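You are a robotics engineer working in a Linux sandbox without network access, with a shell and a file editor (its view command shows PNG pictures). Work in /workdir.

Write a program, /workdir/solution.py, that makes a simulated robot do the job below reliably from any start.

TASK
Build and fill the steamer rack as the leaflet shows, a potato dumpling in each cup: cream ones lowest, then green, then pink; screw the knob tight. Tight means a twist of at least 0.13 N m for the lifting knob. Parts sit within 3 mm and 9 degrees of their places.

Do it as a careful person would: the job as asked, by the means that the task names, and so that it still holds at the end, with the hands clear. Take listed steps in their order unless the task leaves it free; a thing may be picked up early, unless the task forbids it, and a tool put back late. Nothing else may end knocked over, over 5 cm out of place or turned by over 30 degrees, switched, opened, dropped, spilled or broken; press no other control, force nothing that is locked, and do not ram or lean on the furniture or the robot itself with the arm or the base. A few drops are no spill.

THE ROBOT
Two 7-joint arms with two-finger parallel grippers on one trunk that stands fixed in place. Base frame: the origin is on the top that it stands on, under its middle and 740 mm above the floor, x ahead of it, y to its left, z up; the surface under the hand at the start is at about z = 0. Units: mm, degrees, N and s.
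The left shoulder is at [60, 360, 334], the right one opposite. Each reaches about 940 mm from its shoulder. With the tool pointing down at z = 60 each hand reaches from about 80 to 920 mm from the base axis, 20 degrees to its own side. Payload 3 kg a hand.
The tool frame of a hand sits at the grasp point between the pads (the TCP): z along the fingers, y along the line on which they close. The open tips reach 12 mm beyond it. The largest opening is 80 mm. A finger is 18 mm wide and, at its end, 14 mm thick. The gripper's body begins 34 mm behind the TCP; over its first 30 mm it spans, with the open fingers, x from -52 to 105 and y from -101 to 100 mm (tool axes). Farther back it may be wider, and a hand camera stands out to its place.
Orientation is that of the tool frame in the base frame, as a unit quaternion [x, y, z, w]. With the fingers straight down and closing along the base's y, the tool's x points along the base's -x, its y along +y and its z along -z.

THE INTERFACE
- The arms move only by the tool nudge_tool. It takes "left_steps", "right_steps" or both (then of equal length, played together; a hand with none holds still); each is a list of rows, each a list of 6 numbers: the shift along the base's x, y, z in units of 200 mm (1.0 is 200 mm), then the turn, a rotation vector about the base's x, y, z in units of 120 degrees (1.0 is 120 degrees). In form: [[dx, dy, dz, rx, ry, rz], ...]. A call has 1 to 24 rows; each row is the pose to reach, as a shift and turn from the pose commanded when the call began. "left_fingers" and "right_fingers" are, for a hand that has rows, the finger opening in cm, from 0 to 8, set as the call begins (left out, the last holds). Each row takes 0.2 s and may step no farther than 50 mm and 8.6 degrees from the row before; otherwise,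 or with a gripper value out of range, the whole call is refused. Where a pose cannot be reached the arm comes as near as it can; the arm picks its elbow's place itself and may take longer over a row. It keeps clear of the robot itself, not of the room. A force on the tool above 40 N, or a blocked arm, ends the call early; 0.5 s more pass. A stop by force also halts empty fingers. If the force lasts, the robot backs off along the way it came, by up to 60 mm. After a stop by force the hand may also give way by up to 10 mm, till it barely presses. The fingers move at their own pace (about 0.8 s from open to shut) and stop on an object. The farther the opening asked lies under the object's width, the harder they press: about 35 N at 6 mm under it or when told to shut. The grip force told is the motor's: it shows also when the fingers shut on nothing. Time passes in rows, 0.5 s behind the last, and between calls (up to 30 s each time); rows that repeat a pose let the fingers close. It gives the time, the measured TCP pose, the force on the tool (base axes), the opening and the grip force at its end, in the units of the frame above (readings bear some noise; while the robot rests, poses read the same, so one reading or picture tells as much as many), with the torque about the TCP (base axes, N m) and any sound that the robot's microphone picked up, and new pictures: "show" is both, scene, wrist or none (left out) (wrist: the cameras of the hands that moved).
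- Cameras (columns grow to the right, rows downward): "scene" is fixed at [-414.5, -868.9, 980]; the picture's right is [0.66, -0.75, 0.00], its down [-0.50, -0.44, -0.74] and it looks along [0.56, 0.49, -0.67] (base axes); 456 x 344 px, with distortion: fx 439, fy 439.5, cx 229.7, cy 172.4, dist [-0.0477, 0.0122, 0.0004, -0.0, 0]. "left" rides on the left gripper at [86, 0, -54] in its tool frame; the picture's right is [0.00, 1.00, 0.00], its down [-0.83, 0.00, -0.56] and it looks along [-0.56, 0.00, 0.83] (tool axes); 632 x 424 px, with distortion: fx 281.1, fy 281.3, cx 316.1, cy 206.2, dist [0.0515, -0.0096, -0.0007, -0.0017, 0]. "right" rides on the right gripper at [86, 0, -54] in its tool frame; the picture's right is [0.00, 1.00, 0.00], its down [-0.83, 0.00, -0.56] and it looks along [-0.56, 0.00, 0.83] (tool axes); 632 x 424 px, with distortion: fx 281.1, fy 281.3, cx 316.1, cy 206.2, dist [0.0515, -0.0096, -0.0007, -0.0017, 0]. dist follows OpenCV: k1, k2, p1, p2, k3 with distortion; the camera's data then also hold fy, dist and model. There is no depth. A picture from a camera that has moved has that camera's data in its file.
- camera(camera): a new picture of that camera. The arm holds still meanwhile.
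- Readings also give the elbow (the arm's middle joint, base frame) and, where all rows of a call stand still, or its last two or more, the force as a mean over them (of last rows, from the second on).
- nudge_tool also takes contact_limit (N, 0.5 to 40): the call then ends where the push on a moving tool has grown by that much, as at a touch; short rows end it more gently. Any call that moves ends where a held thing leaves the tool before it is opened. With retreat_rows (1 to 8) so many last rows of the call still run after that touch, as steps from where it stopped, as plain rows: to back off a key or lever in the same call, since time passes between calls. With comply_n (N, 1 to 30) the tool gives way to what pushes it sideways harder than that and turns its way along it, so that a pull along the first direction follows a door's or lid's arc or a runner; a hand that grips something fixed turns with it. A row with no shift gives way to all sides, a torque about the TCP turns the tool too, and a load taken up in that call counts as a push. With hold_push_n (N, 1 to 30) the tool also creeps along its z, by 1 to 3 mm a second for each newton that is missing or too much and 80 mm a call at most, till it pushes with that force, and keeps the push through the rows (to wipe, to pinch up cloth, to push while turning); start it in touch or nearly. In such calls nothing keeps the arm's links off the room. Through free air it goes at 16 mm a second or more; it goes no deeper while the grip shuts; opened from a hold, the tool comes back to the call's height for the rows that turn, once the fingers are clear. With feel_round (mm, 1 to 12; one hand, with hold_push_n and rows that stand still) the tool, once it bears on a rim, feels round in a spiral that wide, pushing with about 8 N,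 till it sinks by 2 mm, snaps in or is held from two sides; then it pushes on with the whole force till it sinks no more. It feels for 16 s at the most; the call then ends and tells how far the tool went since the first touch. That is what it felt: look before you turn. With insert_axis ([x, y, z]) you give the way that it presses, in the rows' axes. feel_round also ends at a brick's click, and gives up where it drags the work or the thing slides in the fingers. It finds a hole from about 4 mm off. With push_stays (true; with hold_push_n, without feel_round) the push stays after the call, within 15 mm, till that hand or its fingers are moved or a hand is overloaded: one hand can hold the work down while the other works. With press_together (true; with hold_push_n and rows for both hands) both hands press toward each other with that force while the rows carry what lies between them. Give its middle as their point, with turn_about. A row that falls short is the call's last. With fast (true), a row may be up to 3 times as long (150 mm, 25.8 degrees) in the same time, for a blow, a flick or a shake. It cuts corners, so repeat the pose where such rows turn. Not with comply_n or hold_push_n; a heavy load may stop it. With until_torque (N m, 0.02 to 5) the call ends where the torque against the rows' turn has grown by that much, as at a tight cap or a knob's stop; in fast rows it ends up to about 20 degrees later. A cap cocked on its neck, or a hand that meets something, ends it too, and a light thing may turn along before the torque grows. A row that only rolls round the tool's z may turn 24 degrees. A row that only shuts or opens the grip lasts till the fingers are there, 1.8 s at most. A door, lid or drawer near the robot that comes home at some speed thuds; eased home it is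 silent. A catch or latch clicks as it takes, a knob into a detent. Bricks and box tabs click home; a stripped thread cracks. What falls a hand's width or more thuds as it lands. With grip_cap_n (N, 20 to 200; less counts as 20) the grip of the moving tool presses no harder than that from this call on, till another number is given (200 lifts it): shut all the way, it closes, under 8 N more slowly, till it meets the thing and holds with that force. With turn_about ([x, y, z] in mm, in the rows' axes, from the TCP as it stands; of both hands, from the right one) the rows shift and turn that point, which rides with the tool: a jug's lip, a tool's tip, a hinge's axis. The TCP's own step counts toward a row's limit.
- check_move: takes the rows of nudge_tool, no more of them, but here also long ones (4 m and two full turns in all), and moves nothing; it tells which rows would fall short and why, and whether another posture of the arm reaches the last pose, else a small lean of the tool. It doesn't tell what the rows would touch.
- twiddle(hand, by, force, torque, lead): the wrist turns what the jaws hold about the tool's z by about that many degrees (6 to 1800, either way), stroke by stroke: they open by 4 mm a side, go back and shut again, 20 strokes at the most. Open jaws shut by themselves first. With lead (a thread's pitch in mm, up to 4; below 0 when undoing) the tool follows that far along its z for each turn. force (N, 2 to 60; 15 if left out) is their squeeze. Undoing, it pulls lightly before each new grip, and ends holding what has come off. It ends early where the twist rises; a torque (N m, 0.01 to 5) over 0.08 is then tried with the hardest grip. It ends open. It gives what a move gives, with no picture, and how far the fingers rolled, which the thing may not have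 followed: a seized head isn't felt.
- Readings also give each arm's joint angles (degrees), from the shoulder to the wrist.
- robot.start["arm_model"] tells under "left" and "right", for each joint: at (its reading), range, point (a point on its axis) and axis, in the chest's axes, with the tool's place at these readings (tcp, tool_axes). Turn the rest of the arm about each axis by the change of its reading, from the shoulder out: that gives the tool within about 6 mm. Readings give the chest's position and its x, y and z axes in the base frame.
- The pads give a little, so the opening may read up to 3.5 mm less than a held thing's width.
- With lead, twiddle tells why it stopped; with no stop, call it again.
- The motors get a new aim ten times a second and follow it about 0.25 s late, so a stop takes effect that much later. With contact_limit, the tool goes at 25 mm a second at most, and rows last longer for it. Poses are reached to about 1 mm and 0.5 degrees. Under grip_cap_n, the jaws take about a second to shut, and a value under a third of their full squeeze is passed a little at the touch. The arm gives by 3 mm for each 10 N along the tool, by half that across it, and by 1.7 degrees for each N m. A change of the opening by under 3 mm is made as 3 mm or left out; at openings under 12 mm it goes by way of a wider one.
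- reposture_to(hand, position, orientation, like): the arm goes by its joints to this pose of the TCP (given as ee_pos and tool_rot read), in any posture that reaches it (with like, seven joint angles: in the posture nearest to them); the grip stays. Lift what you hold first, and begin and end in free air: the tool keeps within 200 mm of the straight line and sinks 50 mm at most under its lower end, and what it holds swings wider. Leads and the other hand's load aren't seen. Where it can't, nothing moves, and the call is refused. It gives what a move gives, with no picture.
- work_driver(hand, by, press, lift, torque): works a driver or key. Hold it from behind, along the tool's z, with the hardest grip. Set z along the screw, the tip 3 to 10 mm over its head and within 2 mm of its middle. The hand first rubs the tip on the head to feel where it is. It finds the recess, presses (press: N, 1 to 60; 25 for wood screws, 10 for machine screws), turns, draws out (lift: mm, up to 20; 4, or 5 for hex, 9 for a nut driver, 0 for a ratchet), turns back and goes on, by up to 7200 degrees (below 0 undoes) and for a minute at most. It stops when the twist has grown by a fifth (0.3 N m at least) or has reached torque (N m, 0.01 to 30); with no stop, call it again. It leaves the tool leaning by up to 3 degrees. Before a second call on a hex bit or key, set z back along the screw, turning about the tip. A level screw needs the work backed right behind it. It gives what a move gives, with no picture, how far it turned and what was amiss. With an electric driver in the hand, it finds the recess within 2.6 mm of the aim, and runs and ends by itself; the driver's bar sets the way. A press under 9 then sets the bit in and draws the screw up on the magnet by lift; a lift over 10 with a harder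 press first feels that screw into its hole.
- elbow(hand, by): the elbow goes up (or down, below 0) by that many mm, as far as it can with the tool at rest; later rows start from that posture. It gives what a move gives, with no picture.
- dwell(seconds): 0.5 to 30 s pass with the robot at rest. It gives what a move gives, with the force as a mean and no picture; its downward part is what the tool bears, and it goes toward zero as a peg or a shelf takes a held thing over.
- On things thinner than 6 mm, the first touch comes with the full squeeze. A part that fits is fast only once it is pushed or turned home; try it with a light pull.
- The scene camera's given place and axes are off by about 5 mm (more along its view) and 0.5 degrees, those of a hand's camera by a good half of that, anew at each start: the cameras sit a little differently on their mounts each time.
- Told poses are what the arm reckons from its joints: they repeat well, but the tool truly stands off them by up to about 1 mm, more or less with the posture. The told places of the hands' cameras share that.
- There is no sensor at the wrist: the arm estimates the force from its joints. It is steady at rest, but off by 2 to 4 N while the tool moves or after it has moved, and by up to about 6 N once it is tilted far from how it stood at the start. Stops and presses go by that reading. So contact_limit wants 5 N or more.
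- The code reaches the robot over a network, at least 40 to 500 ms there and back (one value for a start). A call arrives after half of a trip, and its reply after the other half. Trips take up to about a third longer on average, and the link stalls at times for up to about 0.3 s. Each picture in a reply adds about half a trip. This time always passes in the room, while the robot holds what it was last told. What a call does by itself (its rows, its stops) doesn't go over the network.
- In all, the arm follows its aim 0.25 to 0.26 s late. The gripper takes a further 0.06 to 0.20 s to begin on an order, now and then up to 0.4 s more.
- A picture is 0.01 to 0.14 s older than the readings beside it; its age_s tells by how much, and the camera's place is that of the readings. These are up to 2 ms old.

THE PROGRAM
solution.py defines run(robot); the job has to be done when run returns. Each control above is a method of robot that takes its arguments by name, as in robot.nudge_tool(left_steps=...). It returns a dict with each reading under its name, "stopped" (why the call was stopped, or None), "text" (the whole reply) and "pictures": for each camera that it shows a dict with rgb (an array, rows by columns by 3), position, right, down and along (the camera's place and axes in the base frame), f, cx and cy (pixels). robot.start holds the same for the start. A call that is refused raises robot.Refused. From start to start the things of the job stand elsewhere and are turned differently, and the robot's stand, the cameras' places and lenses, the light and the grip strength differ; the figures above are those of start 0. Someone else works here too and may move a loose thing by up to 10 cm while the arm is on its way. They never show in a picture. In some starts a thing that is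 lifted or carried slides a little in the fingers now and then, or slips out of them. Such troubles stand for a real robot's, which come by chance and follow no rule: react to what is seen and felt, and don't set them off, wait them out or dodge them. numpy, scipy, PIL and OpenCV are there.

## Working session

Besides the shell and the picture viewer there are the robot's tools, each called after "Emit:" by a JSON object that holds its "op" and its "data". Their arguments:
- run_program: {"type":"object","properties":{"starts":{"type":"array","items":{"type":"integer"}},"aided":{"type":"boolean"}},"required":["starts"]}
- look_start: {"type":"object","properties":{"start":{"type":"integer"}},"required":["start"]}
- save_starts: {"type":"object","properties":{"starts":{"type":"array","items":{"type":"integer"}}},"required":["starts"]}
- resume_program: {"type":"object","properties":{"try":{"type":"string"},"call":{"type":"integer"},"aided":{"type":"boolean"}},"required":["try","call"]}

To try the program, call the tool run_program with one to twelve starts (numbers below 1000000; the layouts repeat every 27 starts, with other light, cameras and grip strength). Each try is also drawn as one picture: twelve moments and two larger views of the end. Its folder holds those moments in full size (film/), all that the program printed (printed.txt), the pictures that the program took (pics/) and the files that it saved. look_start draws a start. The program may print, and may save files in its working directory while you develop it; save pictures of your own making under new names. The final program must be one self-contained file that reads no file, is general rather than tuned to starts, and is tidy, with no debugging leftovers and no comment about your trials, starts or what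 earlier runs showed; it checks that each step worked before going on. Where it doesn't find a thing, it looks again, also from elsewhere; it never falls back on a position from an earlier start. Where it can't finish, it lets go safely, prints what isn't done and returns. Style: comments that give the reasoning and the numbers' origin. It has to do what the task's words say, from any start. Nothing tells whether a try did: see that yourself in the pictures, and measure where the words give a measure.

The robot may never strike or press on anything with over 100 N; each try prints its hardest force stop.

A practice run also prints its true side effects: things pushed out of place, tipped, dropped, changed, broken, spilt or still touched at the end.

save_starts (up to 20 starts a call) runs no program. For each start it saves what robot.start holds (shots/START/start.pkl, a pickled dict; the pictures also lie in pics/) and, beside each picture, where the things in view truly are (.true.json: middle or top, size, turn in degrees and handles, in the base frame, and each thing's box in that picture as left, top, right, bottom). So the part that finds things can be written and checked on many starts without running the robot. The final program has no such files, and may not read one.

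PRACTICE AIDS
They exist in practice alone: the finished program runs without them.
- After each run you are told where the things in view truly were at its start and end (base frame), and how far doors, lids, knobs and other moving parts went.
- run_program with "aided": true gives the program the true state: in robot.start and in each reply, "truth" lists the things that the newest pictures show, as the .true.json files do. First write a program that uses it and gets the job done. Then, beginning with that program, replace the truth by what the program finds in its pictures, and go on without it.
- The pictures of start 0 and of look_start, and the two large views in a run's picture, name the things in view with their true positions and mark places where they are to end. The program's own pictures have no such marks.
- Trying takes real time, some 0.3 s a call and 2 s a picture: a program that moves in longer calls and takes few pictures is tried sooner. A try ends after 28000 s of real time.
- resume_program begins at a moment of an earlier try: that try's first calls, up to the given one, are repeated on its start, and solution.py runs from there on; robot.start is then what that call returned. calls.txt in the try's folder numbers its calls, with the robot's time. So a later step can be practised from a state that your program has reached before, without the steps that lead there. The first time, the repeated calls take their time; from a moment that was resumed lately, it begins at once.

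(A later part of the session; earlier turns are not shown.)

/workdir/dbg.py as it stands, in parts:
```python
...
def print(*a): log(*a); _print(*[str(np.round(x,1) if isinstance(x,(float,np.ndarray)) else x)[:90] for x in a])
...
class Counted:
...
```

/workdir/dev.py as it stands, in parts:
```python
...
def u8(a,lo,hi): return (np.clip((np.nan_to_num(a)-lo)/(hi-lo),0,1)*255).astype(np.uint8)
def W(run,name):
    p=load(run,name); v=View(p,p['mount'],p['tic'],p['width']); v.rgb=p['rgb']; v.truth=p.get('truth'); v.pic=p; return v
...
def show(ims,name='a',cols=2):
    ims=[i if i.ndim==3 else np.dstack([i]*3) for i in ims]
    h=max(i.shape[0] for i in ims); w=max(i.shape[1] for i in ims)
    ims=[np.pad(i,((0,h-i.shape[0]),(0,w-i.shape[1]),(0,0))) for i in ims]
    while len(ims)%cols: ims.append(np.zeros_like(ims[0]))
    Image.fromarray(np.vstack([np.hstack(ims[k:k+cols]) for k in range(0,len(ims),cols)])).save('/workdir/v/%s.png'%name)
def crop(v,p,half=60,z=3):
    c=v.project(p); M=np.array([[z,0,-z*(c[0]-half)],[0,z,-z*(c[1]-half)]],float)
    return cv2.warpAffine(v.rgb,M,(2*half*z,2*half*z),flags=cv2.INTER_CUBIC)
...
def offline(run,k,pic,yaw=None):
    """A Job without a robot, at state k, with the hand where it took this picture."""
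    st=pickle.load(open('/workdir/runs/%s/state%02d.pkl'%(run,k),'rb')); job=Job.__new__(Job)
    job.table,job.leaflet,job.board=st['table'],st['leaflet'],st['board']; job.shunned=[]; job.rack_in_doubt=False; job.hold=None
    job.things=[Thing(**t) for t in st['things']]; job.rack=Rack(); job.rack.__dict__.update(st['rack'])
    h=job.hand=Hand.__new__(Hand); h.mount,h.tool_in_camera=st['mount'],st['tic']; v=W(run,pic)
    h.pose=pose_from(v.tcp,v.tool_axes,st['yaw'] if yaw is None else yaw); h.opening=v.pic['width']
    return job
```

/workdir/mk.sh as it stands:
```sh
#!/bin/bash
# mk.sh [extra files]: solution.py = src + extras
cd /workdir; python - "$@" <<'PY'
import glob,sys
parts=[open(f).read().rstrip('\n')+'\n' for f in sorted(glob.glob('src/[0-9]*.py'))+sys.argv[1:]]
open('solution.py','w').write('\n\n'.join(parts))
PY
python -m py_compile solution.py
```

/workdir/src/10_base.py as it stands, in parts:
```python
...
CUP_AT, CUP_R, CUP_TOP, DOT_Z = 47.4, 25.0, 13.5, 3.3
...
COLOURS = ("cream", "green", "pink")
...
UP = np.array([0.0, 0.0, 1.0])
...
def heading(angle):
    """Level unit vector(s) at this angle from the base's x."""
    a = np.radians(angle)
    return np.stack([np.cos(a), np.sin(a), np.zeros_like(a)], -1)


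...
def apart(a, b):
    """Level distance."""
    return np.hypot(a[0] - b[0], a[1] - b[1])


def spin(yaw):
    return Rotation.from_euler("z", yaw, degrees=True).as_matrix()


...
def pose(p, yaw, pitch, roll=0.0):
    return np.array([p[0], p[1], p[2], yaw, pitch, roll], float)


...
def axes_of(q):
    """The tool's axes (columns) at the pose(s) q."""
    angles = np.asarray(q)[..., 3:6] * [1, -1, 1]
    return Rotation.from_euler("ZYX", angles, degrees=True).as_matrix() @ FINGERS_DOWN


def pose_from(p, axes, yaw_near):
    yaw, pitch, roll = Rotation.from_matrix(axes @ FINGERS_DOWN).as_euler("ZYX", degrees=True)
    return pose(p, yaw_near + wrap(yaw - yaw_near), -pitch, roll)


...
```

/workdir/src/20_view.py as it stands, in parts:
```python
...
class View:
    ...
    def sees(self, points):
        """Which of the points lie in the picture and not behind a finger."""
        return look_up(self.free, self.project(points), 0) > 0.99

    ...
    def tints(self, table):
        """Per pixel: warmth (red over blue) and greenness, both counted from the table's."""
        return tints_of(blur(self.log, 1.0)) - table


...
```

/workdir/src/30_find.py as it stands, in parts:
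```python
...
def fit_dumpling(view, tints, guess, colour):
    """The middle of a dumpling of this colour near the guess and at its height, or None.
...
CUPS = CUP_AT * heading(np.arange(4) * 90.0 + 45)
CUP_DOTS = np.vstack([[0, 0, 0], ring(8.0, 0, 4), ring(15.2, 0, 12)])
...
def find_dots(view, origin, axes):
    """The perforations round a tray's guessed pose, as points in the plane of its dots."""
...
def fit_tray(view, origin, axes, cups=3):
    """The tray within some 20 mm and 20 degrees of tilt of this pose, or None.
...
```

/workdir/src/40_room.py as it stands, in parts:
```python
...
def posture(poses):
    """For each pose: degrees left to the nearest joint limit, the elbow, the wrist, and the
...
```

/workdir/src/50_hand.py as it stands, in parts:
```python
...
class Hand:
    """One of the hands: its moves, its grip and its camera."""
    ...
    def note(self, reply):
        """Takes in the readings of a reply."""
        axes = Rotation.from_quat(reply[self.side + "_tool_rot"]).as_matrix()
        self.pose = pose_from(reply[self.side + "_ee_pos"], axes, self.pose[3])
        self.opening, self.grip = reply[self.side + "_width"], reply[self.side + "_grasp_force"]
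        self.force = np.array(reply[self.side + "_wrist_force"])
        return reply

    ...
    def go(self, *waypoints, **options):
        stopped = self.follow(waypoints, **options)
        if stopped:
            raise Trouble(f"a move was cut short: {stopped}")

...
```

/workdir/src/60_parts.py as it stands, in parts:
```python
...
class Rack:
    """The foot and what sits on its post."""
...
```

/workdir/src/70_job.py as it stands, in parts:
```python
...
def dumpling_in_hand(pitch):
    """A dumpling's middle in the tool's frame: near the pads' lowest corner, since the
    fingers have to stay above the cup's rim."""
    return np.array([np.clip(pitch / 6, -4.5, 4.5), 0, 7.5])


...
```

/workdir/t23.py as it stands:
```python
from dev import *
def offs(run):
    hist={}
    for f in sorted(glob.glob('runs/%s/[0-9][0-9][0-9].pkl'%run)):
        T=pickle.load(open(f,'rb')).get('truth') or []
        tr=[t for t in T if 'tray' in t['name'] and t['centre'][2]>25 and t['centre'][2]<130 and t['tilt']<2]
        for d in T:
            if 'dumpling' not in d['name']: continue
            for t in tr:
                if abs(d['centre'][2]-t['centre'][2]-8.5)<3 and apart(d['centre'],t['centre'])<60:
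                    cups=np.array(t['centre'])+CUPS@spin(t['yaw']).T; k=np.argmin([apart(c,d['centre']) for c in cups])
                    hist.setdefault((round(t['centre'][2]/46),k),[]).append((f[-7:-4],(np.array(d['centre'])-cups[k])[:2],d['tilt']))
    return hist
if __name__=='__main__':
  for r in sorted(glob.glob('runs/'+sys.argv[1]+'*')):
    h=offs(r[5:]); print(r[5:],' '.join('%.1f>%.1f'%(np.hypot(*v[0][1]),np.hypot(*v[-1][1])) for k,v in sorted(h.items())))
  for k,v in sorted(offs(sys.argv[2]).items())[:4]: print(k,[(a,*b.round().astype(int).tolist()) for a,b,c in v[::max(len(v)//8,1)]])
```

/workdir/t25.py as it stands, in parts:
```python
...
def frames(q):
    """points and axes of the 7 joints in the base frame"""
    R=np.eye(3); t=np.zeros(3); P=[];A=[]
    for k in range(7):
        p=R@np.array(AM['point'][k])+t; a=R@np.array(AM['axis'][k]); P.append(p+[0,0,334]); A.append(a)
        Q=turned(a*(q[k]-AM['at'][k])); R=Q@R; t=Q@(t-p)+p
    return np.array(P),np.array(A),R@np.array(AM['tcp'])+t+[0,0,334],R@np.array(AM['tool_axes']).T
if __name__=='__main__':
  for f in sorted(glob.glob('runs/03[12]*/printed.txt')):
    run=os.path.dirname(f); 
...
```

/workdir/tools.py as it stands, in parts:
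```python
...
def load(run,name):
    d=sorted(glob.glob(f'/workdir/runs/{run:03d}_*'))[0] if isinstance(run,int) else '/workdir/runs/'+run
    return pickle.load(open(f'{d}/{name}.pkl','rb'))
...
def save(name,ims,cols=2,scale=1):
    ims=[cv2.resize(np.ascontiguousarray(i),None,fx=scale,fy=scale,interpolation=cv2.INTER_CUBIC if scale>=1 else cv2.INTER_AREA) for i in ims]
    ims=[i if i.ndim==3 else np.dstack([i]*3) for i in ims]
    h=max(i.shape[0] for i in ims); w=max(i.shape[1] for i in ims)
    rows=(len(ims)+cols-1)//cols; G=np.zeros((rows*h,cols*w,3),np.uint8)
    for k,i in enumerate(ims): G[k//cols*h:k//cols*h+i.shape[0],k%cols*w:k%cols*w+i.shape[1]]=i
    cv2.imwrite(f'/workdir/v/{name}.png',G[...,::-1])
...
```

```bash
cd /workdir; cat > t26.py <<'E'
from t25 import *
import matplotlib; matplotlib.use('Agg'); import matplotlib.pyplot as plt
rows=[]
for f in sorted(glob.glob('runs/032*/arm.txt')):
    a=np.loadtxt(f); qs=[]
    for r in a:
        q=pose_from(r[2:5],Rotation.from_quat(r[5:9]).as_matrix(),50); qs.append(q)
    qs=np.array(qs); sp,el,wr,si=posture(qs)
    for r,q,s,e,w,d in zip(a,qs,sp,el,wr,si):
        P,A,_,_=frames(r[9:16]); rows.append([int(f[14:16]),r[0],*q,s,np.linalg.norm(w-P[5]),e[2]-r[18],*r[9:16],np.linalg.norm(w+70*d-P[5]-70*A[5])])
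R=np.array(rows); np.save('v/R.npy',R)
print(len(R),np.percentile(R[:,9],[50,75,90,95,99,100]),np.percentile(R[:,10],[50,75,90,95,99,100]),np.percentile(R[:,-1],[50,75,90,95,99,100]))
fig,ax=plt.subplots(3,1,figsize=(12,9))
ax[0].plot(R[:,9],'.',ms=2); ax[0].set_ylabel('wrist err'); ax[1].plot(R[:,10],'.',ms=2); ax[1].set_ylabel('elbow sunk'); ax[2].plot(R[:,11],'.',ms=2); ax[2].plot(R[:,13],'.',ms=2); ax[2].plot(R[:,12],'.',ms=2); ax[2].set_ylabel('q1 q3 q2')
plt.tight_layout(); plt.savefig('v/a.png',dpi=90)
E
python t26.py
```

```text
Traceback (most recent call last):
  File "/workdir/t26.py", line 2, in <module>
    import matplotlib; matplotlib.use('Agg'); import matplotlib.pyplot as plt
    ^^^^^^^^^^^^^^^^^
ModuleNotFoundError: No module named 'matplotlib'
```

```bash
cd /workdir; python - <<'E'
s=open('t26.py').read()
s=s.replace("import matplotlib; matplotlib.use('Agg'); import matplotlib.pyplot as plt\n","")
s=s[:s.index('fig,ax')]+'''
im=np.full((750,1300,3),255,np.uint8)
def pl(v,y0,sc,c):
    for k,x in enumerate(v): cv2.circle(im,(int(k*1300/len(v)),int(y0-sc*x)),1,c,-1)
    cv2.line(im,(0,y0),(1300,y0),(0,0,0))
pl(R[:,9],200,2,(200,0,0)); pl(R[:,10],400,1.5,(0,120,0)); pl(R[:,11],600,0.8,(0,0,255)); pl(R[:,13],600,0.8,(255,120,0))
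for k in np.flatnonzero(np.diff(R[:,0])): cv2.line(im,(int(k*1300/len(R)),0),(int(k*1300/len(R)),750),(0,0,0))
show([im],cols=1)
'''
open('t26.py','w').write(s)
E
python t26.py
```

```text
3921 [  9.72  26.31  48.95  65.11 125.58 166.5 ] [  2.14  19.16  64.66 101.97 158.01 352.55] [ 12.33  33.57  62.6   83.17 160.14 212.58]
```

View /workdir/v/a.png

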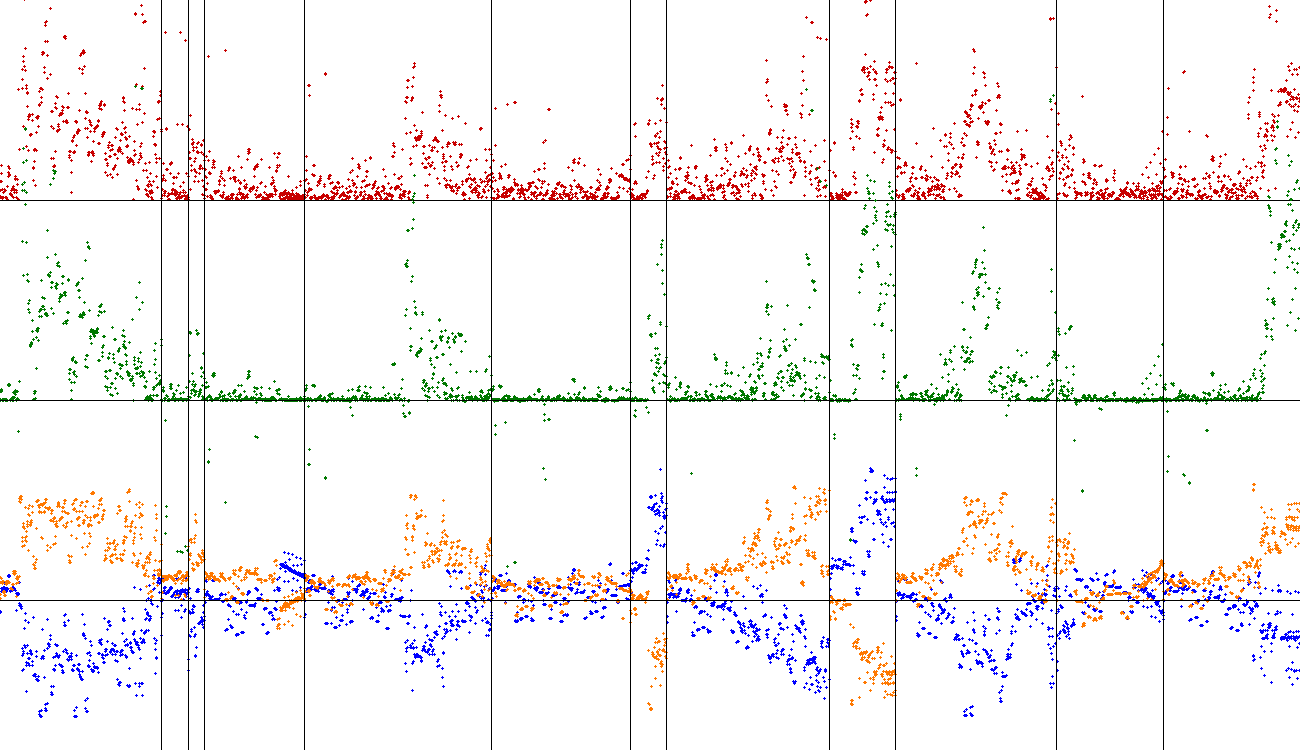

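```bash
cd /workdir; python - <<'E'
import numpy as np
np.set_printoptions(suppress=True,precision=0,linewidth=170)
R=np.load('/workdir/v/R.npy')
for s in (54,59,62,65,80,68):
    r=R[R[:,0]==s]; k=np.argmax(r[:,10]>50); print(s)
    idx=[j for j in range(max(k-9,1),k+8) if np.abs(r[j,2:7]-r[j-1,2:7]).max()>25]
    for j in idx: print('  ',r[j,1],r[j,2:7],'spare,err,sunk',r[j,8:11],'q',r[j,11:18])
E
```

```text
54
   101.0 [ 450. -429.  329.    0.  -38.] spare,err,sunk [11.  1. -0.] q [-12.  -1.   5. 119.  -4. 100.  -7.]
   104.0 [ 451. -129.  329.    0.  -38.] spare,err,sunk [11.  5.  0.] q [  4.   6.  20. 110.  13.  98.  23.]
   107.0 [451. 170. 329.   0. -38.] spare,err,sunk [11. 10.  6.] q [ 28.  44.  30.  60.  10. 104.  54.]
   110.0 [ 448. -168.  187.   60.  -25.] spare,err,sunk [11.  1.  1.] q [  5.   6.  26. 133. -15.  64. -19.]
   113.0 [ 440. -127.  187.   60.  -25.] spare,err,sunk [11.  8.  1.] q [  8.   9.  27. 129. -15.  67. -15.]
   116.0 [ 402. -141.  187.   60.  -25.] spare,err,sunk [11.  0.  0.] q [  8.   2.  28. 138. -12.  64. -16.]
   119.0 [ 339. -226.  210.   26.    0.] spare,err,sunk [  6.  55. -21.] q [  7. -34.  22. 169.  17.  44. -13.]
   123.0 [ 286. -214.  210.  108.  -28.] spare,err,sunk [ 6. 25. 12.] q [ 21. -35.  29. 169. -11.  56. -57.]
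   124.0 [ 266. -210.   54.  134.  -38.] spare,err,sunk [  6. 140. 298.] q [  -5.  -82.  123.  168.   85.   55. -113.]
   129.0 [ 268. -210.   58.  135.  -38.] spare,err,sunk [  5. 136. 309.] q [  -5.  -82.  122.  168.   85.   54. -114.]
59
   532.0 [ 345. -202.  264.   29.    0.] spare,err,sunk [11. 25. 14.] q [  3. -39.  27. 162.  21.  55. -16.]
   535.0 [ 339. -310.   53.   90.   20.] spare,err,sunk [ 7.  3. -0.] q [ -21.    6.   33.  167.   77.   17. -154.]
   540.0 [ 339. -309.   56.   90.   20.] spare,err,sunk [ 6.  2. -1.] q [ -20.    4.   32.  167.   75.   18. -153.]
   547.0 [ 402. -144.  309.   60.  -32.] spare,err,sunk [11. 49. 90.] q [-53. -46.  79. 125.  21.  93. -53.]
   550.0 [ 427. -434.  333.   15.  -25.] spare,err,sunk [11. 41. 57.] q [-79. -39.  63. 132.  17.  88. -47.]
   553.0 [ 428. -134.  334.   15.  -25.] spare,err,sunk [11. 49. 91.] q [-65. -47.  76. 118.  37. 104. -20.]
   556.0 [428. 166. 333.  15. -25.] spare,err,sunk [11. 33. 61.] q [-89. -54. 106.  68.  58. 115.  14.]
   559.0 [ 425. -148.  187.   65.  -25.] spare,err,sunk [11. 51. 89.] q [-61. -45.  93. 134.  31.  70. -58.]
   562.0 [ 415. -108.  187.   65.  -25.] spare,err,sunk [11. 51. 89.] q [-60. -45.  95. 131.  32.  72. -54.]
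   565.0 [ 377. -126.  186.   65.  -25.] spare,err,sunk [11. 56. 93.] q [-50. -45.  90. 138.  33.  72. -53.]
   568.0 [ 345. -201.  264.   29.   -0.] spare,err,sunk [ 11.  60. 113.] q [-29. -61.  57. 159.  50.  74. -40.]
62
   96.0 [ 291. -188.   98.   31.  -45.] spare,err,sunk [11.  1.  0.] q [ 38.  12.  -3. 145.   4.  68.   1.]
   99.0 [ 322. -136.  240.   70.  -30.] spare,err,sunk [11.  3. -0.] q [ 43. -11.   4. 143. -12.  76. -18.]
   103.0 [ 190. -142.   53.  125.  -22.] spare,err,sunk [ 6. 11. -5.] q [ 52.   3.  10. 169. -50.  26. -15.]
   108.0 [ 192. -141.   56.  125.  -22.] spare,err,sunk [ 7. 14. -8.] q [ 51.   2.  10. 169. -48.  27. -17.]
   111.0 [ 368. -394.  191.   50.  -22.] spare,err,sunk [11. 38. 54.] q [ 62. -38. -63. 157. -50.  74. -11.]
   112.0 [ 557. -541.   41.    5.  -22.] spare,err,sunk [11. 38. 55.] q [ 115.  -51. -129.  111.  -50.   68.    9.]
   117.0 [ 562. -542.   54.  -10.  -45.] spare,err,sunk [11. 28. 43.] q [ 128.  -60. -135.   86.  -36.   98.   14.]
65
   140.0 [ 239. -617.   65.  -35.  -25.] spare,err,sunk [11. 32. 16.] q [ 15.  20. -61. 154.  18.  42. -29.]
   149.0 [ 240. -617.   68.  -35.  -25.] spare,err,sunk [11. 31. 14.] q [ 15.  19. -61. 155.  16.  42. -28.]
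   152.0 [ 303. -461.  226.  -13.  -25.] spare,err,sunk [11. 50. 71.] q [ 103.   47. -122.  158.   28.   79.  -37.]
   153.0 [ 407. -204.  225.   25.  -25.] spare,err,sunk [11. 49. 82.] q [118.  43. -98. 136.  35.  83. -32.]
   155.0 [ 407. -204.   63.   25.  -25.] spare,err,sunk [11. 55. 87.] q [ 97.  47. -68. 138.  49.  65. -36.]
   161.0 [ 406. -201.   99.   25.  -25.] spare,err,sunk [11. 53. 86.] q [103.  45. -74. 139.  46.  68. -35.]
80
   534.0 [ 416. -129.  239.   65.  -30.] spare,err,sunk [11. 12.  5.] q [-40.  11.  80. 128. -22.  80. -12.]
   537.0 [ 424. -147.  185.   65.  -25.] spare,err,sunk [11. 15. 10.] q [-38.  15.  74. 134. -27.  68. -11.]
   540.0 [ 413. -108.  185.   65.  -25.] spare,err,sunk [11. 22. 14.] q [-31.  18.  72. 131. -28.  70.  -6.]
   543.0 [ 376. -124.  186.   65.  -25.] spare,err,sunk [11. 11.  5.] q [-48.  10.  89. 139. -21.  66.  -9.]
   546.0 [ 397. -141.  307.   65.  -32.] spare,err,sunk [11. 17. 15.] q [-65.  19. 109. 126. -25.  93.  -9.]
   549.0 [ 453. -431.  328.    0.  -38.] spare,err,sunk [11. 32. 31.] q [-94.  27.  96. 118. -20. 105.  13.]
   552.0 [ 453. -131.  327.   -0.  -38.] spare,err,sunk [11. 27. 23.] q [-48.  24.  80. 111.  -2.  96.  38.]
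   555.0 [453. 169. 327.  -0. -38.] spare,err,sunk [11. 26. 33.] q [ 14.  54.  58.  60. -10. 103.  64.]
   558.0 [ 424. -147.  186.   65.  -25.] spare,err,sunk [11. 33. 50.] q [-46.  33.  85. 133. -42.  78.   1.]
   561.0 [ 414. -107.  186.   65.  -25.] spare,err,sunk [11. 38. 53.] q [-38.  35.  82. 130. -41.  79.   5.]
   564.0 [ 376. -124.  185.   65.  -25.] spare,err,sunk [11. 35. 51.] q [-47.  33.  90. 137. -40.  77.   7.]
   567.0 [ 416. -129.  239.   65.  -30.] spare,err,sunk [11. 32. 42.] q [-44.  31.  89. 126. -36.  89.   1.]
   570.0 [ 424. -146.  185.   65.  -25.] spare,err,sunk [11. 32. 48.] q [-46.  33.  84. 133. -42.  78.   2.]
   573.0 [ 414. -107.  186.   65.  -25.] spare,err,sunk [11. 38. 50.] q [-38.  34.  81. 130. -41.  79.   5.]
   576.0 [ 376. -125.  185.   65.  -25.] spare,err,sunk [11. 34. 48.] q [-48.  32.  90. 138. -40.  76.   6.]
   579.0 [308. -53. 186. 144. -25.] spare,err,sunk [11. 30. 67.] q [-43.  39. 103. 150. -68.  72. -36.]
   580.0 [278. -21.  52. 180. -25.] spare,err,sunk [11.  5. 74.] q [ -17.   45.   70.  151. -104.   58.  -43.]
68
   330.0 [ 226. -559.   66.  -35.  -25.] spare,err,sunk [10.  3. -0.] q [-81.   3.  32. 164. -12.  38.  -3.]
   337.0 [ 228. -558.   68.  -35.  -25.] spare,err,sunk [10.  2. -1.] q [-84.   3.  36. 164. -12.  38.  -3.]
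   340.0 [ 280. -446.  226.  -48.  -25.] spare,err,sunk [ 9. 29. 28.] q [-64. -41.  38. 164.  28.  79.  -3.]
   341.0 [ 371. -244.  224.  -70.  -25.] spare,err,sunk [11. 31. 65.] q [-48. -45.  57. 158.  61.  78.  36.]
   343.0 [ 372. -244.  111.  -70.  -25.] spare,err,sunk [11. 21. 36.] q [-66. -27.  85. 160.  72.  56.  26.]
   348.0 [ 372. -244.  146.  -70.  -25.] spare,err,sunk [10. 27. 47.] q [-57. -33.  73. 160.  69.  63.  30.]
   352.0 [ 361. -506.   66.  -16.  -25.] spare,err,sunk [11. 33. 21.] q [-140.  -23.  121.  150.   24.   46.  -26.]
```

```bash
cd /workdir; cat > ex16.py <<'E'
def run(robot):
    robot=Counted(robot)
    H=Hand(robot,'right'); Hand(robot,'left').go(pose([380,480,500],0,0))
    def rep(tag,r):
        H.note(r); sp,el,wr,si=posture(H.pose[None]); print(tag,r['t'],H.pose.round(1),np.array(r['right_joint angles']).round(),'sunk',el[0,2]-r['right_elbow'][2],r['stopped'],[k for k in r if not k.startswith(('left','right','chest')) and k not in('t','text','pictures','truth','stopped')])
    def to(q,like):
        try: rep('rep',robot.reposture_to(hand='right',position=list(q[:3]),orientation=list(Rotation.from_matrix(axes_of(q)).as_quat()),like=like))
        except robot.Refused as e: print('refused',e)
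    home=pose([450,-330,400],20,-20); H.go(home); rep('home',robot.dwell(seconds=0.5))
    for like in ([-96,-35,119,130,30,70,-60],[118,43,-98,136,35,83,-32],[-50,-45,80,130,20,80,-50]):
        to(home,like); rep('elbow',robot.elbow(hand='right',by=300)); rep('elbow',robot.elbow(hand='right',by=300)); to(home,like); to(home,[5,-10,0,130,0,80,0])
    q=pose([388,-359,130],60,-25); H.go(q); rep('q',robot.dwell(seconds=0.5))
    for by in (-30,30,-100,300): rep('elbow %d'%by,robot.elbow(hand='right',by=by))
E
./mk.sh dbg.py ex16.py; cat > t27.py <<'E'
from dev import *
import re
out=[]
for run in sorted(glob.glob('runs/032*')):
    txt=open(run+'/printed.txt').read()
    ms=re.findall(r'^# (\d+) (\w+) call (\d+) pic (\d+)',txt,re.M)
    for (k,kind,c,p),(k2,_,c2,p2) in zip(ms,ms[1:]):
        if kind not in COLOURS or int(p2)-int(p) not in (5,6,7): continue
        p=int(p); vs=[W(run[5:],'%03d'%j) for j in range(p+1,int(p2)+1)]
        st=pickle.load(open(run+'/state%02d.pkl'%int(k),'rb')); floor=24+46*(st['rack']['parts'].count('tray')-1)
        low=[v for v in vs if apart(v.tcp,st['rack']['post'])<60 and v.tcp[2]<floor+50]; 
        if not low: continue
        v=low[0]; after=vs[vs.index(v)+1]
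        def near(v,p): return min([t for t in v.truth if 'dumpling' in t['name']],key=lambda t:np.linalg.norm(np.array(t['centre'])-p))
        d=near(v,v.tcp); q=pose_from(v.tcp,v.tool_axes,50)
        guess=v.tcp+v.tool_axes@dumpling_in_hand(q[4]); est=fit_dumpling(v,v.tints(st['table']),guess,kind)
        tr=[t for t in after.truth if 'tray' in t['name'] and abs(t['centre'][2]-floor-9)<3]
        if not tr or est is None: continue
        cups=np.array(tr[0]['centre'])+CUPS@spin(tr[0]['yaw']).T; cup=cups[np.argmin([apart(c,d['centre']) for c in cups])]
        e=near(after,cup); S=spin(q[3]).T
        out.append([q[4],*(S@(est-d['centre'])),d['tilt'],*(S@(np.array(e['centre'])-cup))[:2],*(S@(after.tcp+est-v.tcp-cup))[:2],*(S@(np.array(e['centre'])-after.tcp-(np.array(d['centre'])-v.tcp)))[:2]])
o=np.array(out); print(len(o)); np.save('v/o.npy',o)
for p in np.unique(o[:,0].round(-0)//5*5+0): pass
o[:,0]=np.round(o[:,0]/5)*5
for p in np.unique(o[:,0]):
    m=o[o[:,0]==p]; print(p,len(m),'est-true',m[:,1:4].mean(0),m[:,1:4].std(0),'final',m[:,5:7].mean(0),m[:,5:7].std(0),'aim',m[:,7:9].mean(0),m[:,7:9].std(0),'release',m[:,9:11].mean(0),m[:,9:11].std(0))
E
python t27.py
```

```text
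68
-50.0 2 est-true [-0.29 -2.25 -1.02] [0.2  0.78 0.38] final [-0.29 -1.04] [0.21 0.45] aim [-0.22 -2.71] [0.1  0.19] release [-0.36 -0.58] [0.51 0.13]
-40.0 1 est-true [-0.13  1.38 -1.21] [0. 0. 0.] final [-0.02  0.47] [0. 0.] aim [-0.99  2.01] [0. 0.] release [ 0.84 -0.16] [0. 0.]
-35.0 14 est-true [0.71 0.34 4.04] [ 0.79  0.93 15.12] final [-0.33 -0.04] [1.13 1.5 ] aim [0.21 0.34] [1.89 2.32] release [ 0.17 -0.04] [0.55 0.64]
-25.0 49 est-true [0.27 0.02 0.05] [0.99 1.07 0.83] final [-0.44  0.16] [1.37 1.3 ] aim [-0.31  0.37] [1.91 2.01] release [ 0.14 -0.19] [0.63 0.7 ]
-15.0 2 est-true [0.9  0.22 0.12] [0.11 1.36 0.56] final [-1.73 -0.36] [1.28 0.01] aim [-0.4   0.62] [1.22 1.17] release [-0.43 -0.76] [0.18 0.19]
```

Emit:
{"op": "run_program", "data": {"starts": [60], "aided": true}}

```text
start 60: the program ran to its end; ended at 56 s after 24 calls; force stops 0; side effects: none; picture: runs/034_start60/film.png
truly, at the start (base frame, mm): steamer foot middle [337.0, -196.0, 94.0], turned -83.0 degrees; plain dumpling middle [272.0, -618.0, 25.0], turned -71.0 degrees; plain dumpling middle [409.0, -571.0, 25.0], turned -71.0 degrees; plain dumpling middle [341.0, -595.0, 25.0], turned -71.0 degrees; plain dumpling middle [228.0, -489.0, 25.0], turned -71.0 degrees; steamer tray middle [257.0, -20.0, 9.0], turned -88.0 degrees; spacer tube middle [186.0, -154.0, 14.0], turned -105.0 degrees; spinach dumpling middle [387.0, -507.0, 25.0], turned -71.0 degrees; spinach dumpling middle [342.0, -378.0, 25.0], turned -71.0 degrees; spinach dumpling middle [250.0, -554.0, 25.0], turned -71.0 degrees; spinach dumpling middle [318.0, -530.0, 25.0], turned -71.0 degrees; steamer tray middle [460.0, -10.0, 9.0], turned -104.0 degrees; spacer tube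 middle [206.0, -215.0, 14.0], turned -94.0 degrees; beet dumpling middle [296.0, -466.0, 25.0], turned -71.0 degrees; beet dumpling middle [364.0, -443.0, 25.0], turned -71.0 degrees; beet dumpling middle [206.0, -425.0, 25.0], turned -71.0 degrees
truly, at the end (base frame, mm): steamer foot middle [337.0, -196.0, 94.0], turned -83.0 degrees; plain dumpling middle [272.0, -618.0, 25.0], turned -71.0 degrees; plain dumpling middle [409.0, -571.0, 25.0], turned -71.0 degrees; plain dumpling middle [341.0, -595.0, 25.0], turned -71.0 degrees; plain dumpling middle [228.0, -489.0, 25.0], turned -71.0 degrees; steamer tray middle [257.0, -20.0, 9.0], turned -88.0 degrees; spacer tube middle [186.0, -154.0, 14.0], turned -105.0 degrees; spinach dumpling middle [387.0, -507.0, 25.0], turned -71.0 degrees; spinach dumpling middle [342.0, -378.0, 25.0], turned -71.0 degrees; spinach dumpling middle [250.0, -554.0, 25.0], turned -71.0 degrees; spinach dumpling middle [318.0, -530.0, 25.0], turned -71.0 degrees; steamer tray middle [460.0, -10.0, 9.0], turned -104.0 degrees; spacer tube middle [206.0, -215.0, 14.0], turned -94.0 degrees; beet dumpling middle [296.0, -466.0, 25.0], turned -71.0 degrees; beet dumpling middle [364.0, -443.0, 25.0], turned -71.0 degrees; beet dumpling middle [206.0, -425.0, 25.0], turned -71.0 degrees
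home 6.7 [ 450.2 -330.4  400.1   20.   -19.7   -0.2] [ -8. -18.  13. 125.  -2.  92. -16.] sunk 1.3 None []
rep 9.6 [ 450.  -330.1  399.7   20.2  -19.8    0.3] [-79. -55.  62. 122.  31. 104. -53.] sunk 115.3 None []
elbow 12.3 [ 450.1 -330.   400.2   20.2  -19.8    0.3] [ -3. -18.   9. 125.  -2.  92. -15.] sunk 0.2 None []
elbow 13.3 [ 450.  -330.1  400.3   20.2  -19.8    0.3] [ -3. -18.   9. 125.  -2.  92. -15.] sunk 0.2 None []
rep 16.4 [ 450.  -330.3  399.9   20.   -20.1    0. ] [-79. -56.  62. 122.  31. 104. -53.] sunk 115.3 None []
rep 19.9 [ 449.9 -330.4  399.8   20.1  -19.9    0.1] [ 15. -17.  -7. 125.  -6.  92. -11.] sunk 0.1 None []
rep 24.1 [ 449.9 -330.6  400.1   19.9  -20.     0.1] [ 114.   39. -122.  124.   20.   97.  -40.] sunk 53.2 None []
elbow 25.8 [ 449.9 -330.5  400.    19.9  -20.     0.1] [ 147.   22. -145.  125.    5.   92.  -23.] sunk 7.2 None []
elbow 26.7 [ 449.9 -330.5  400.2   19.9  -20.     0.1] [ 147.   22. -145.  124.    5.   92.  -23.] sunk 7.3 None []
rep 28.6 [ 450.  -330.1  400.2   20.   -20.     0. ] [ 114.   39. -122.  124.   20.   96.  -40.] sunk 52.3 None []
rep 32.9 [ 449.9 -330.2  399.8   20.1  -20.    -0.1] [ 15. -17.  -8. 125.  -6.  92. -11.] sunk 0.3 None []
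rep 36.1 [ 450.4 -330.2  400.    20.1  -19.9    0.1] [-68. -41.  59. 123.  21.  97. -42.] sunk 59.2 None []
elbow 38.0 [ 450.2 -330.5  400.2   20.1  -19.9    0.1] [-24. -20.  27. 125.   2.  92. -20.] sunk 4.1 None []
elbow 39.0 [ 450.1 -330.4  400.4   20.1  -19.9    0.1] [-24. -20.  27. 125.   2.  92. -20.] sunk 4.1 None []
rep 41.2 [ 450.2 -330.1  399.6   19.9  -20.    -0. ] [-68. -41.  59. 124.  21.  97. -42.] sunk 59.5 None []
rep 44.5 [ 449.7 -330.2  400.    20.1  -20.     0. ] [ 15. -17.  -7. 125.  -6.  92. -11.] sunk 0.2 None []
q 48.2 [ 388.  -358.4  130.1   59.9  -25.    -0.2] [ 15.  -5.  -7. 158. -29.  46. -29.] sunk -0.4 None []
elbow -30 50.7 [ 388.1 -358.8  130.    59.9  -25.    -0.2] [ 86. -24. -82. 155. -52.  60. -12.] sunk 27.8 None []
elbow 30 52.2 [ 388.1 -358.6  129.9   59.9  -25.    -0.2] [ 65.  -9. -59. 157. -37.  50. -23.] sunk 2.8 None []
elbow -100 54.2 [ 388.2 -358.8  130.    59.9  -24.9   -0.2] [ 91. -47. -87. 153. -66.  79.  -2.] sunk 103.9 None []
elbow 300 55.9 [ 388.2 -358.7  130.    59.9  -25.    -0.2] [ 78. -14. -73. 156. -43.  54. -18.] sunk 9.9 None []
```

```bash
cd /workdir
cat > t28.py <<'E'
from dev import *
import re
def near_dots(view,middle,yaw):
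    model=middle+CUP_DOTS@spin(yaw).T+DOT_Z*UP
    dots=find_dots(view,middle,np.eye(3))
    if len(dots)<3: return None,0
    d=(dots[:,None]-model).reshape(-1,3); d=d[np.hypot(d[:,0],d[:,1])<4.5]
    if len(d)<3: return None,0
    agree=np.linalg.norm(d[:,None]-d,axis=2)<0.6; b=agree[agree.sum(1).argmax()]
    return (middle+d[b].mean(0),b.sum()) if b.sum()>=3 else (None,b.sum())
out=[];ims=[]
for run in sorted(glob.glob('runs/032*')):
    txt=open(run+'/printed.txt').read()
    ms=re.findall(r'^# (\d+) (\w+) call (\d+) pic (\d+)',txt,re.M)
    for (k,kind,c,p),(k2,_,c2,p2) in zip(ms,ms[1:]):
        if kind not in COLOURS or int(p2)-int(p) not in (5,6,7): continue
        p=int(p); vs=[W(run[5:],'%03d'%j) for j in range(p+1,int(p2)+1)]
        st=pickle.load(open(run+'/state%02d.pkl'%int(k),'rb')); rack=Rack(); rack.__dict__.update(st['rack']); floor=rack.floor
        low=[v for v in vs if apart(v.tcp,rack.post)<60 and v.tcp[2]<floor+50]
        if not low: continue
        v=low[0]; after=vs[vs.index(v)+1]
        def near(v,p): return min([t for t in v.truth if 'dumpling' in t['name']],key=lambda t:np.linalg.norm(np.array(t['centre'])-p))
        d=near(v,v.tcp); q=pose_from(v.tcp,v.tool_axes,50)
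        guess=v.tcp+v.tool_axes@dumpling_in_hand(q[4]); est=fit_dumpling(v,v.tints(st['table']),guess,kind)
        tr=[t for t in after.truth if 'tray' in t['name'] and abs(t['centre'][2]-floor-9)<3]
        if not tr or est is None: continue
        cups=np.array(tr[0]['centre'])+CUPS@spin(tr[0]['yaw']).T; cup=cups[np.argmin([apart(c,d['centre']) for c in cups])]
        mine=min(rack.cups(),key=lambda c:apart(c,cup)); m,n=near_dots(v,mine,rack.yaw+rack.twist); S=spin(q[3]).T
        if len(out)%9==0: ims.append(crop(v,est,100,2))
        if m is None: print('none',run,v.pic and p,n,q[4].round()); continue
        out.append([int(run[-2:]),q[4],n,*(S@(est-m-d['centre']+cup))[:2],*(S@(m-cup))[:2],*(S@(est-d['centre']))[:2],(v.tool_axes.T@(est-v.tcp))[1]])
o=np.array(out); print(len(o),o.mean(0),o.std(0),o[:,2].min())
for s in np.unique(o[:,0]): print(s,o[o[:,0]==s,3:].mean(0),o[o[:,0]==s,3:].std(0))
show(ims[:6],cols=3)
E
python t28.py
```

```text
none runs/032_start54 111 2 -35.0
none runs/032_start59 106 2 -35.0
none runs/032_start64 46 2 -35.0
none runs/032_start64 160 0 -50.0
none runs/032_start65 44 0 -35.0
none runs/032_start68 44 2 -35.0
none runs/032_start68 124 0 -40.0
none runs/032_start68 129 0 -50.0
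none runs/032_start73 56 2 -35.0
none runs/032_start80 53 1 -35.0
58 [ 63.4  -25.82   4.28   0.56  -0.05  -0.17   0.13   0.39   0.08  -0.2 ] [6.89 3.86 0.92 0.67 0.56 1.01 1.12 0.98 1.06 0.92] 3.0
54.0 [ 0.34 -0.14  0.21 -0.17  0.55 -0.31 -0.22] [0.66 0.5  0.9  1.09 0.81 0.78 0.23]
58.0 [ 0.42 -0.04 -0.06 -0.44  0.36 -0.47 -1.18] [0.37 0.56 1.32 0.86 1.25 0.65 0.24]
59.0 [ 0.62  0.1  -0.18  0.61  0.43  0.71  1.6 ] [0.59 0.56 1.49 0.87 1.   0.59 0.29]
60.0 [ 0.53 -0.15 -0.25  0.17  0.27  0.02 -1.16] [0.55 0.87 0.6  1.36 0.87 1.18 0.31]
64.0 [ 0.97  0.05 -0.62  0.49  0.35  0.54  0.6 ] [0.7  0.39 0.98 0.74 0.76 0.89 0.2 ]
65.0 [ 0.27 -0.52  0.34  0.09  0.62 -0.43 -1.07] [0.99 0.21 0.72 0.6  0.37 0.39 0.09]
68.0 [ 0.88 -0.06 -0.28  0.55  0.6   0.5  -0.15] [0.43 0.32 0.77 1.44 0.84 1.52 0.2 ]
73.0 [ 0.05  0.27 -0.26 -0.38 -0.2  -0.12 -0.43] [0.77 0.41 0.69 0.37 1.19 0.62 0.29]
80.0 [ 1.05 -0.43 -0.21  0.35  0.84 -0.09  0.51] [0.21 0.19 0.86 1.31 0.78 1.33 0.32]
```

View /workdir/v/a.png

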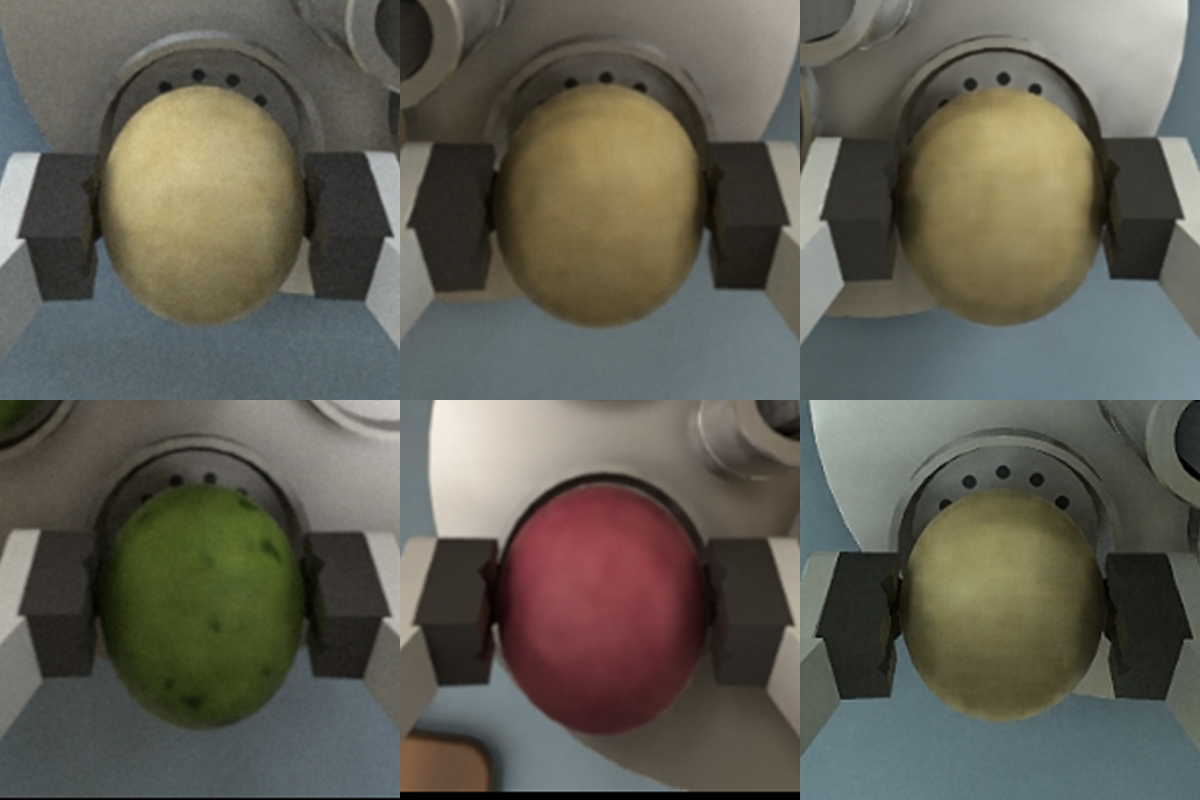

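```bash
cd /workdir; cat > t29.py <<'E'
from dev import *
import re
for run in sorted(glob.glob('runs/032*')):
    txt=open(run+'/printed.txt').read(); res=[]
    for f in sorted(glob.glob(run+'/[0-9][0-9][0-9].pkl')):
        p=pickle.load(open(f,'rb'))
        if not 23.5<p['width']<25: continue
        v=W(run[5:],f[-7:-4]); q=pose_from(v.tcp,v.tool_axes,50)
        if abs(q[4]+45)>3: continue
        at=v.tcp-3*heading(q[3])-22*UP; fit=fit_tray(v,at,spin(q[3]),2)
        if fit: res.append((v.tool_axes.T@(fit.origin+12*fit.axes[:,2]-v.tcp))[1])
        if len(res)>11: break
    print(run[-2:],np.array(res), p['mount'])
E
python t29.py
```

```text
54 [-0.2  -0.16 -0.19 -0.2  -0.11 -0.08 -0.08 -0.09 -0.17 -0.15 -0.15 -0.1 ] [-2.26 -0.08  0.85  0.07 -0.14  0.34]
55 [-1.14 -1.09 -1.11 -1.13] [ 1.26 -0.64 -1.5  -0.15  0.01  0.36]
57 [-0.29 -0.33 -0.34 -0.33] [-1.53  1.39  1.34 -0.21  0.11  0.2 ]
58 [-1.04 -1.03 -1.04 -0.99 -0.98 -0.97 -0.98 -0.95] [ 1.8   1.57  2.23 -0.15 -0.12  0.32]
59 [1.24 1.2  1.21 1.2  1.22 1.21 1.2  1.22 1.21 1.22 1.22 1.22] [-1.14 -1.1  -2.55  0.04 -0.14  0.28]
60 [-1.   -0.99 -1.   -1.   -0.94 -0.93 -0.93 -0.95 -0.96 -0.97 -0.96 -1.01] [-2.05 -0.82  0.55 -0.26 -0.1  -0.24]
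62 [-0.8  -0.82 -0.81 -0.82] [ 3.74 -0.02 -0.85  0.26  0.27 -0.06]
64 [0.62 0.63 0.63 0.63 0.6  0.62 0.62 0.62 0.63 0.61 0.61 0.61] [-1.15 -2.73  0.71 -0.24  0.07 -0.2 ]
65 [-0.81 -0.79 -0.8  -0.79 -0.75 -0.71 -0.71 -0.74] [-0.61 -1.1   0.5  -0.06 -0.22 -0.02]
68 [-0.22 -0.22 -0.2  -0.19 -0.08 -0.06 -0.09 -0.12 -0.13 -0.11 -0.12 -0.11] [-0.9   2.9  -3.73 -0.08 -0.08  0.36]
73 [-0.39 -0.38 -0.38 -0.36 -0.37 -0.37 -0.37 -0.44] [-3.84 -0.97  2.55 -0.21  0.01 -0.15]
80 [0.51 0.5  0.5  0.52 0.54 0.53 0.52 0.5  0.56 0.52 0.51 0.55] [ 0.69  2.81  0.57  0.23 -0.03  0.64]
```

```bash
cd /workdir
cat > t30.py <<'E'
from dev import *
st=pickle.load(open('runs/032_start80/state03.pkl','rb')); ims=[];ms=[]
for n in ('025','027','028','032','033','034','110','111','132'):
    v=W('032_start80',n); p=np.array([230,-157,11.])
    if v.sees(p[None])[0] and len(ims)<6:
        h=int(45*281/np.linalg.norm(v.eye-p)); z=int(100/h+0.5)
        ims.append(cv2.resize(crop(v,p,h,z+2),(200,200))); w=v.tints(st['table'])[...,0]; v.rgb=np.dstack([u8(w,-0.1,0.4)]*3); ms.append(cv2.resize(crop(v,p,h,z+2),(200,200)))
        print(n,[(t['centre'],t['yaw'],t['tilt']) for t in v.truth if 'tube' in t['name']])
show(ims+ms,cols=len(ims))
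E
python t30.py
```

```text
025 [([197.0, -139.0, 14.0], -77.0, 0), ([230.0, -157.0, 11.0], 2.0, 90)]
027 [([197.0, -139.0, 14.0], -77.0, 0), ([230.0, -157.0, 11.0], 2.0, 90)]
028 [([197.0, -139.0, 14.0], -77.0, 0), ([230.0, -157.0, 11.0], 2.0, 90)]
032 [([197.0, -139.0, 14.0], -77.0, 0), ([230.0, -157.0, 11.0], 2.0, 90)]
110 [([379.0, -182.0, 56.0], -37.0, 0), ([230.0, -157.0, 11.0], 2.0, 90)]
111 [([379.0, -182.0, 56.0], -37.0, 0), ([230.0, -157.0, 11.0], 2.0, 90)]
```

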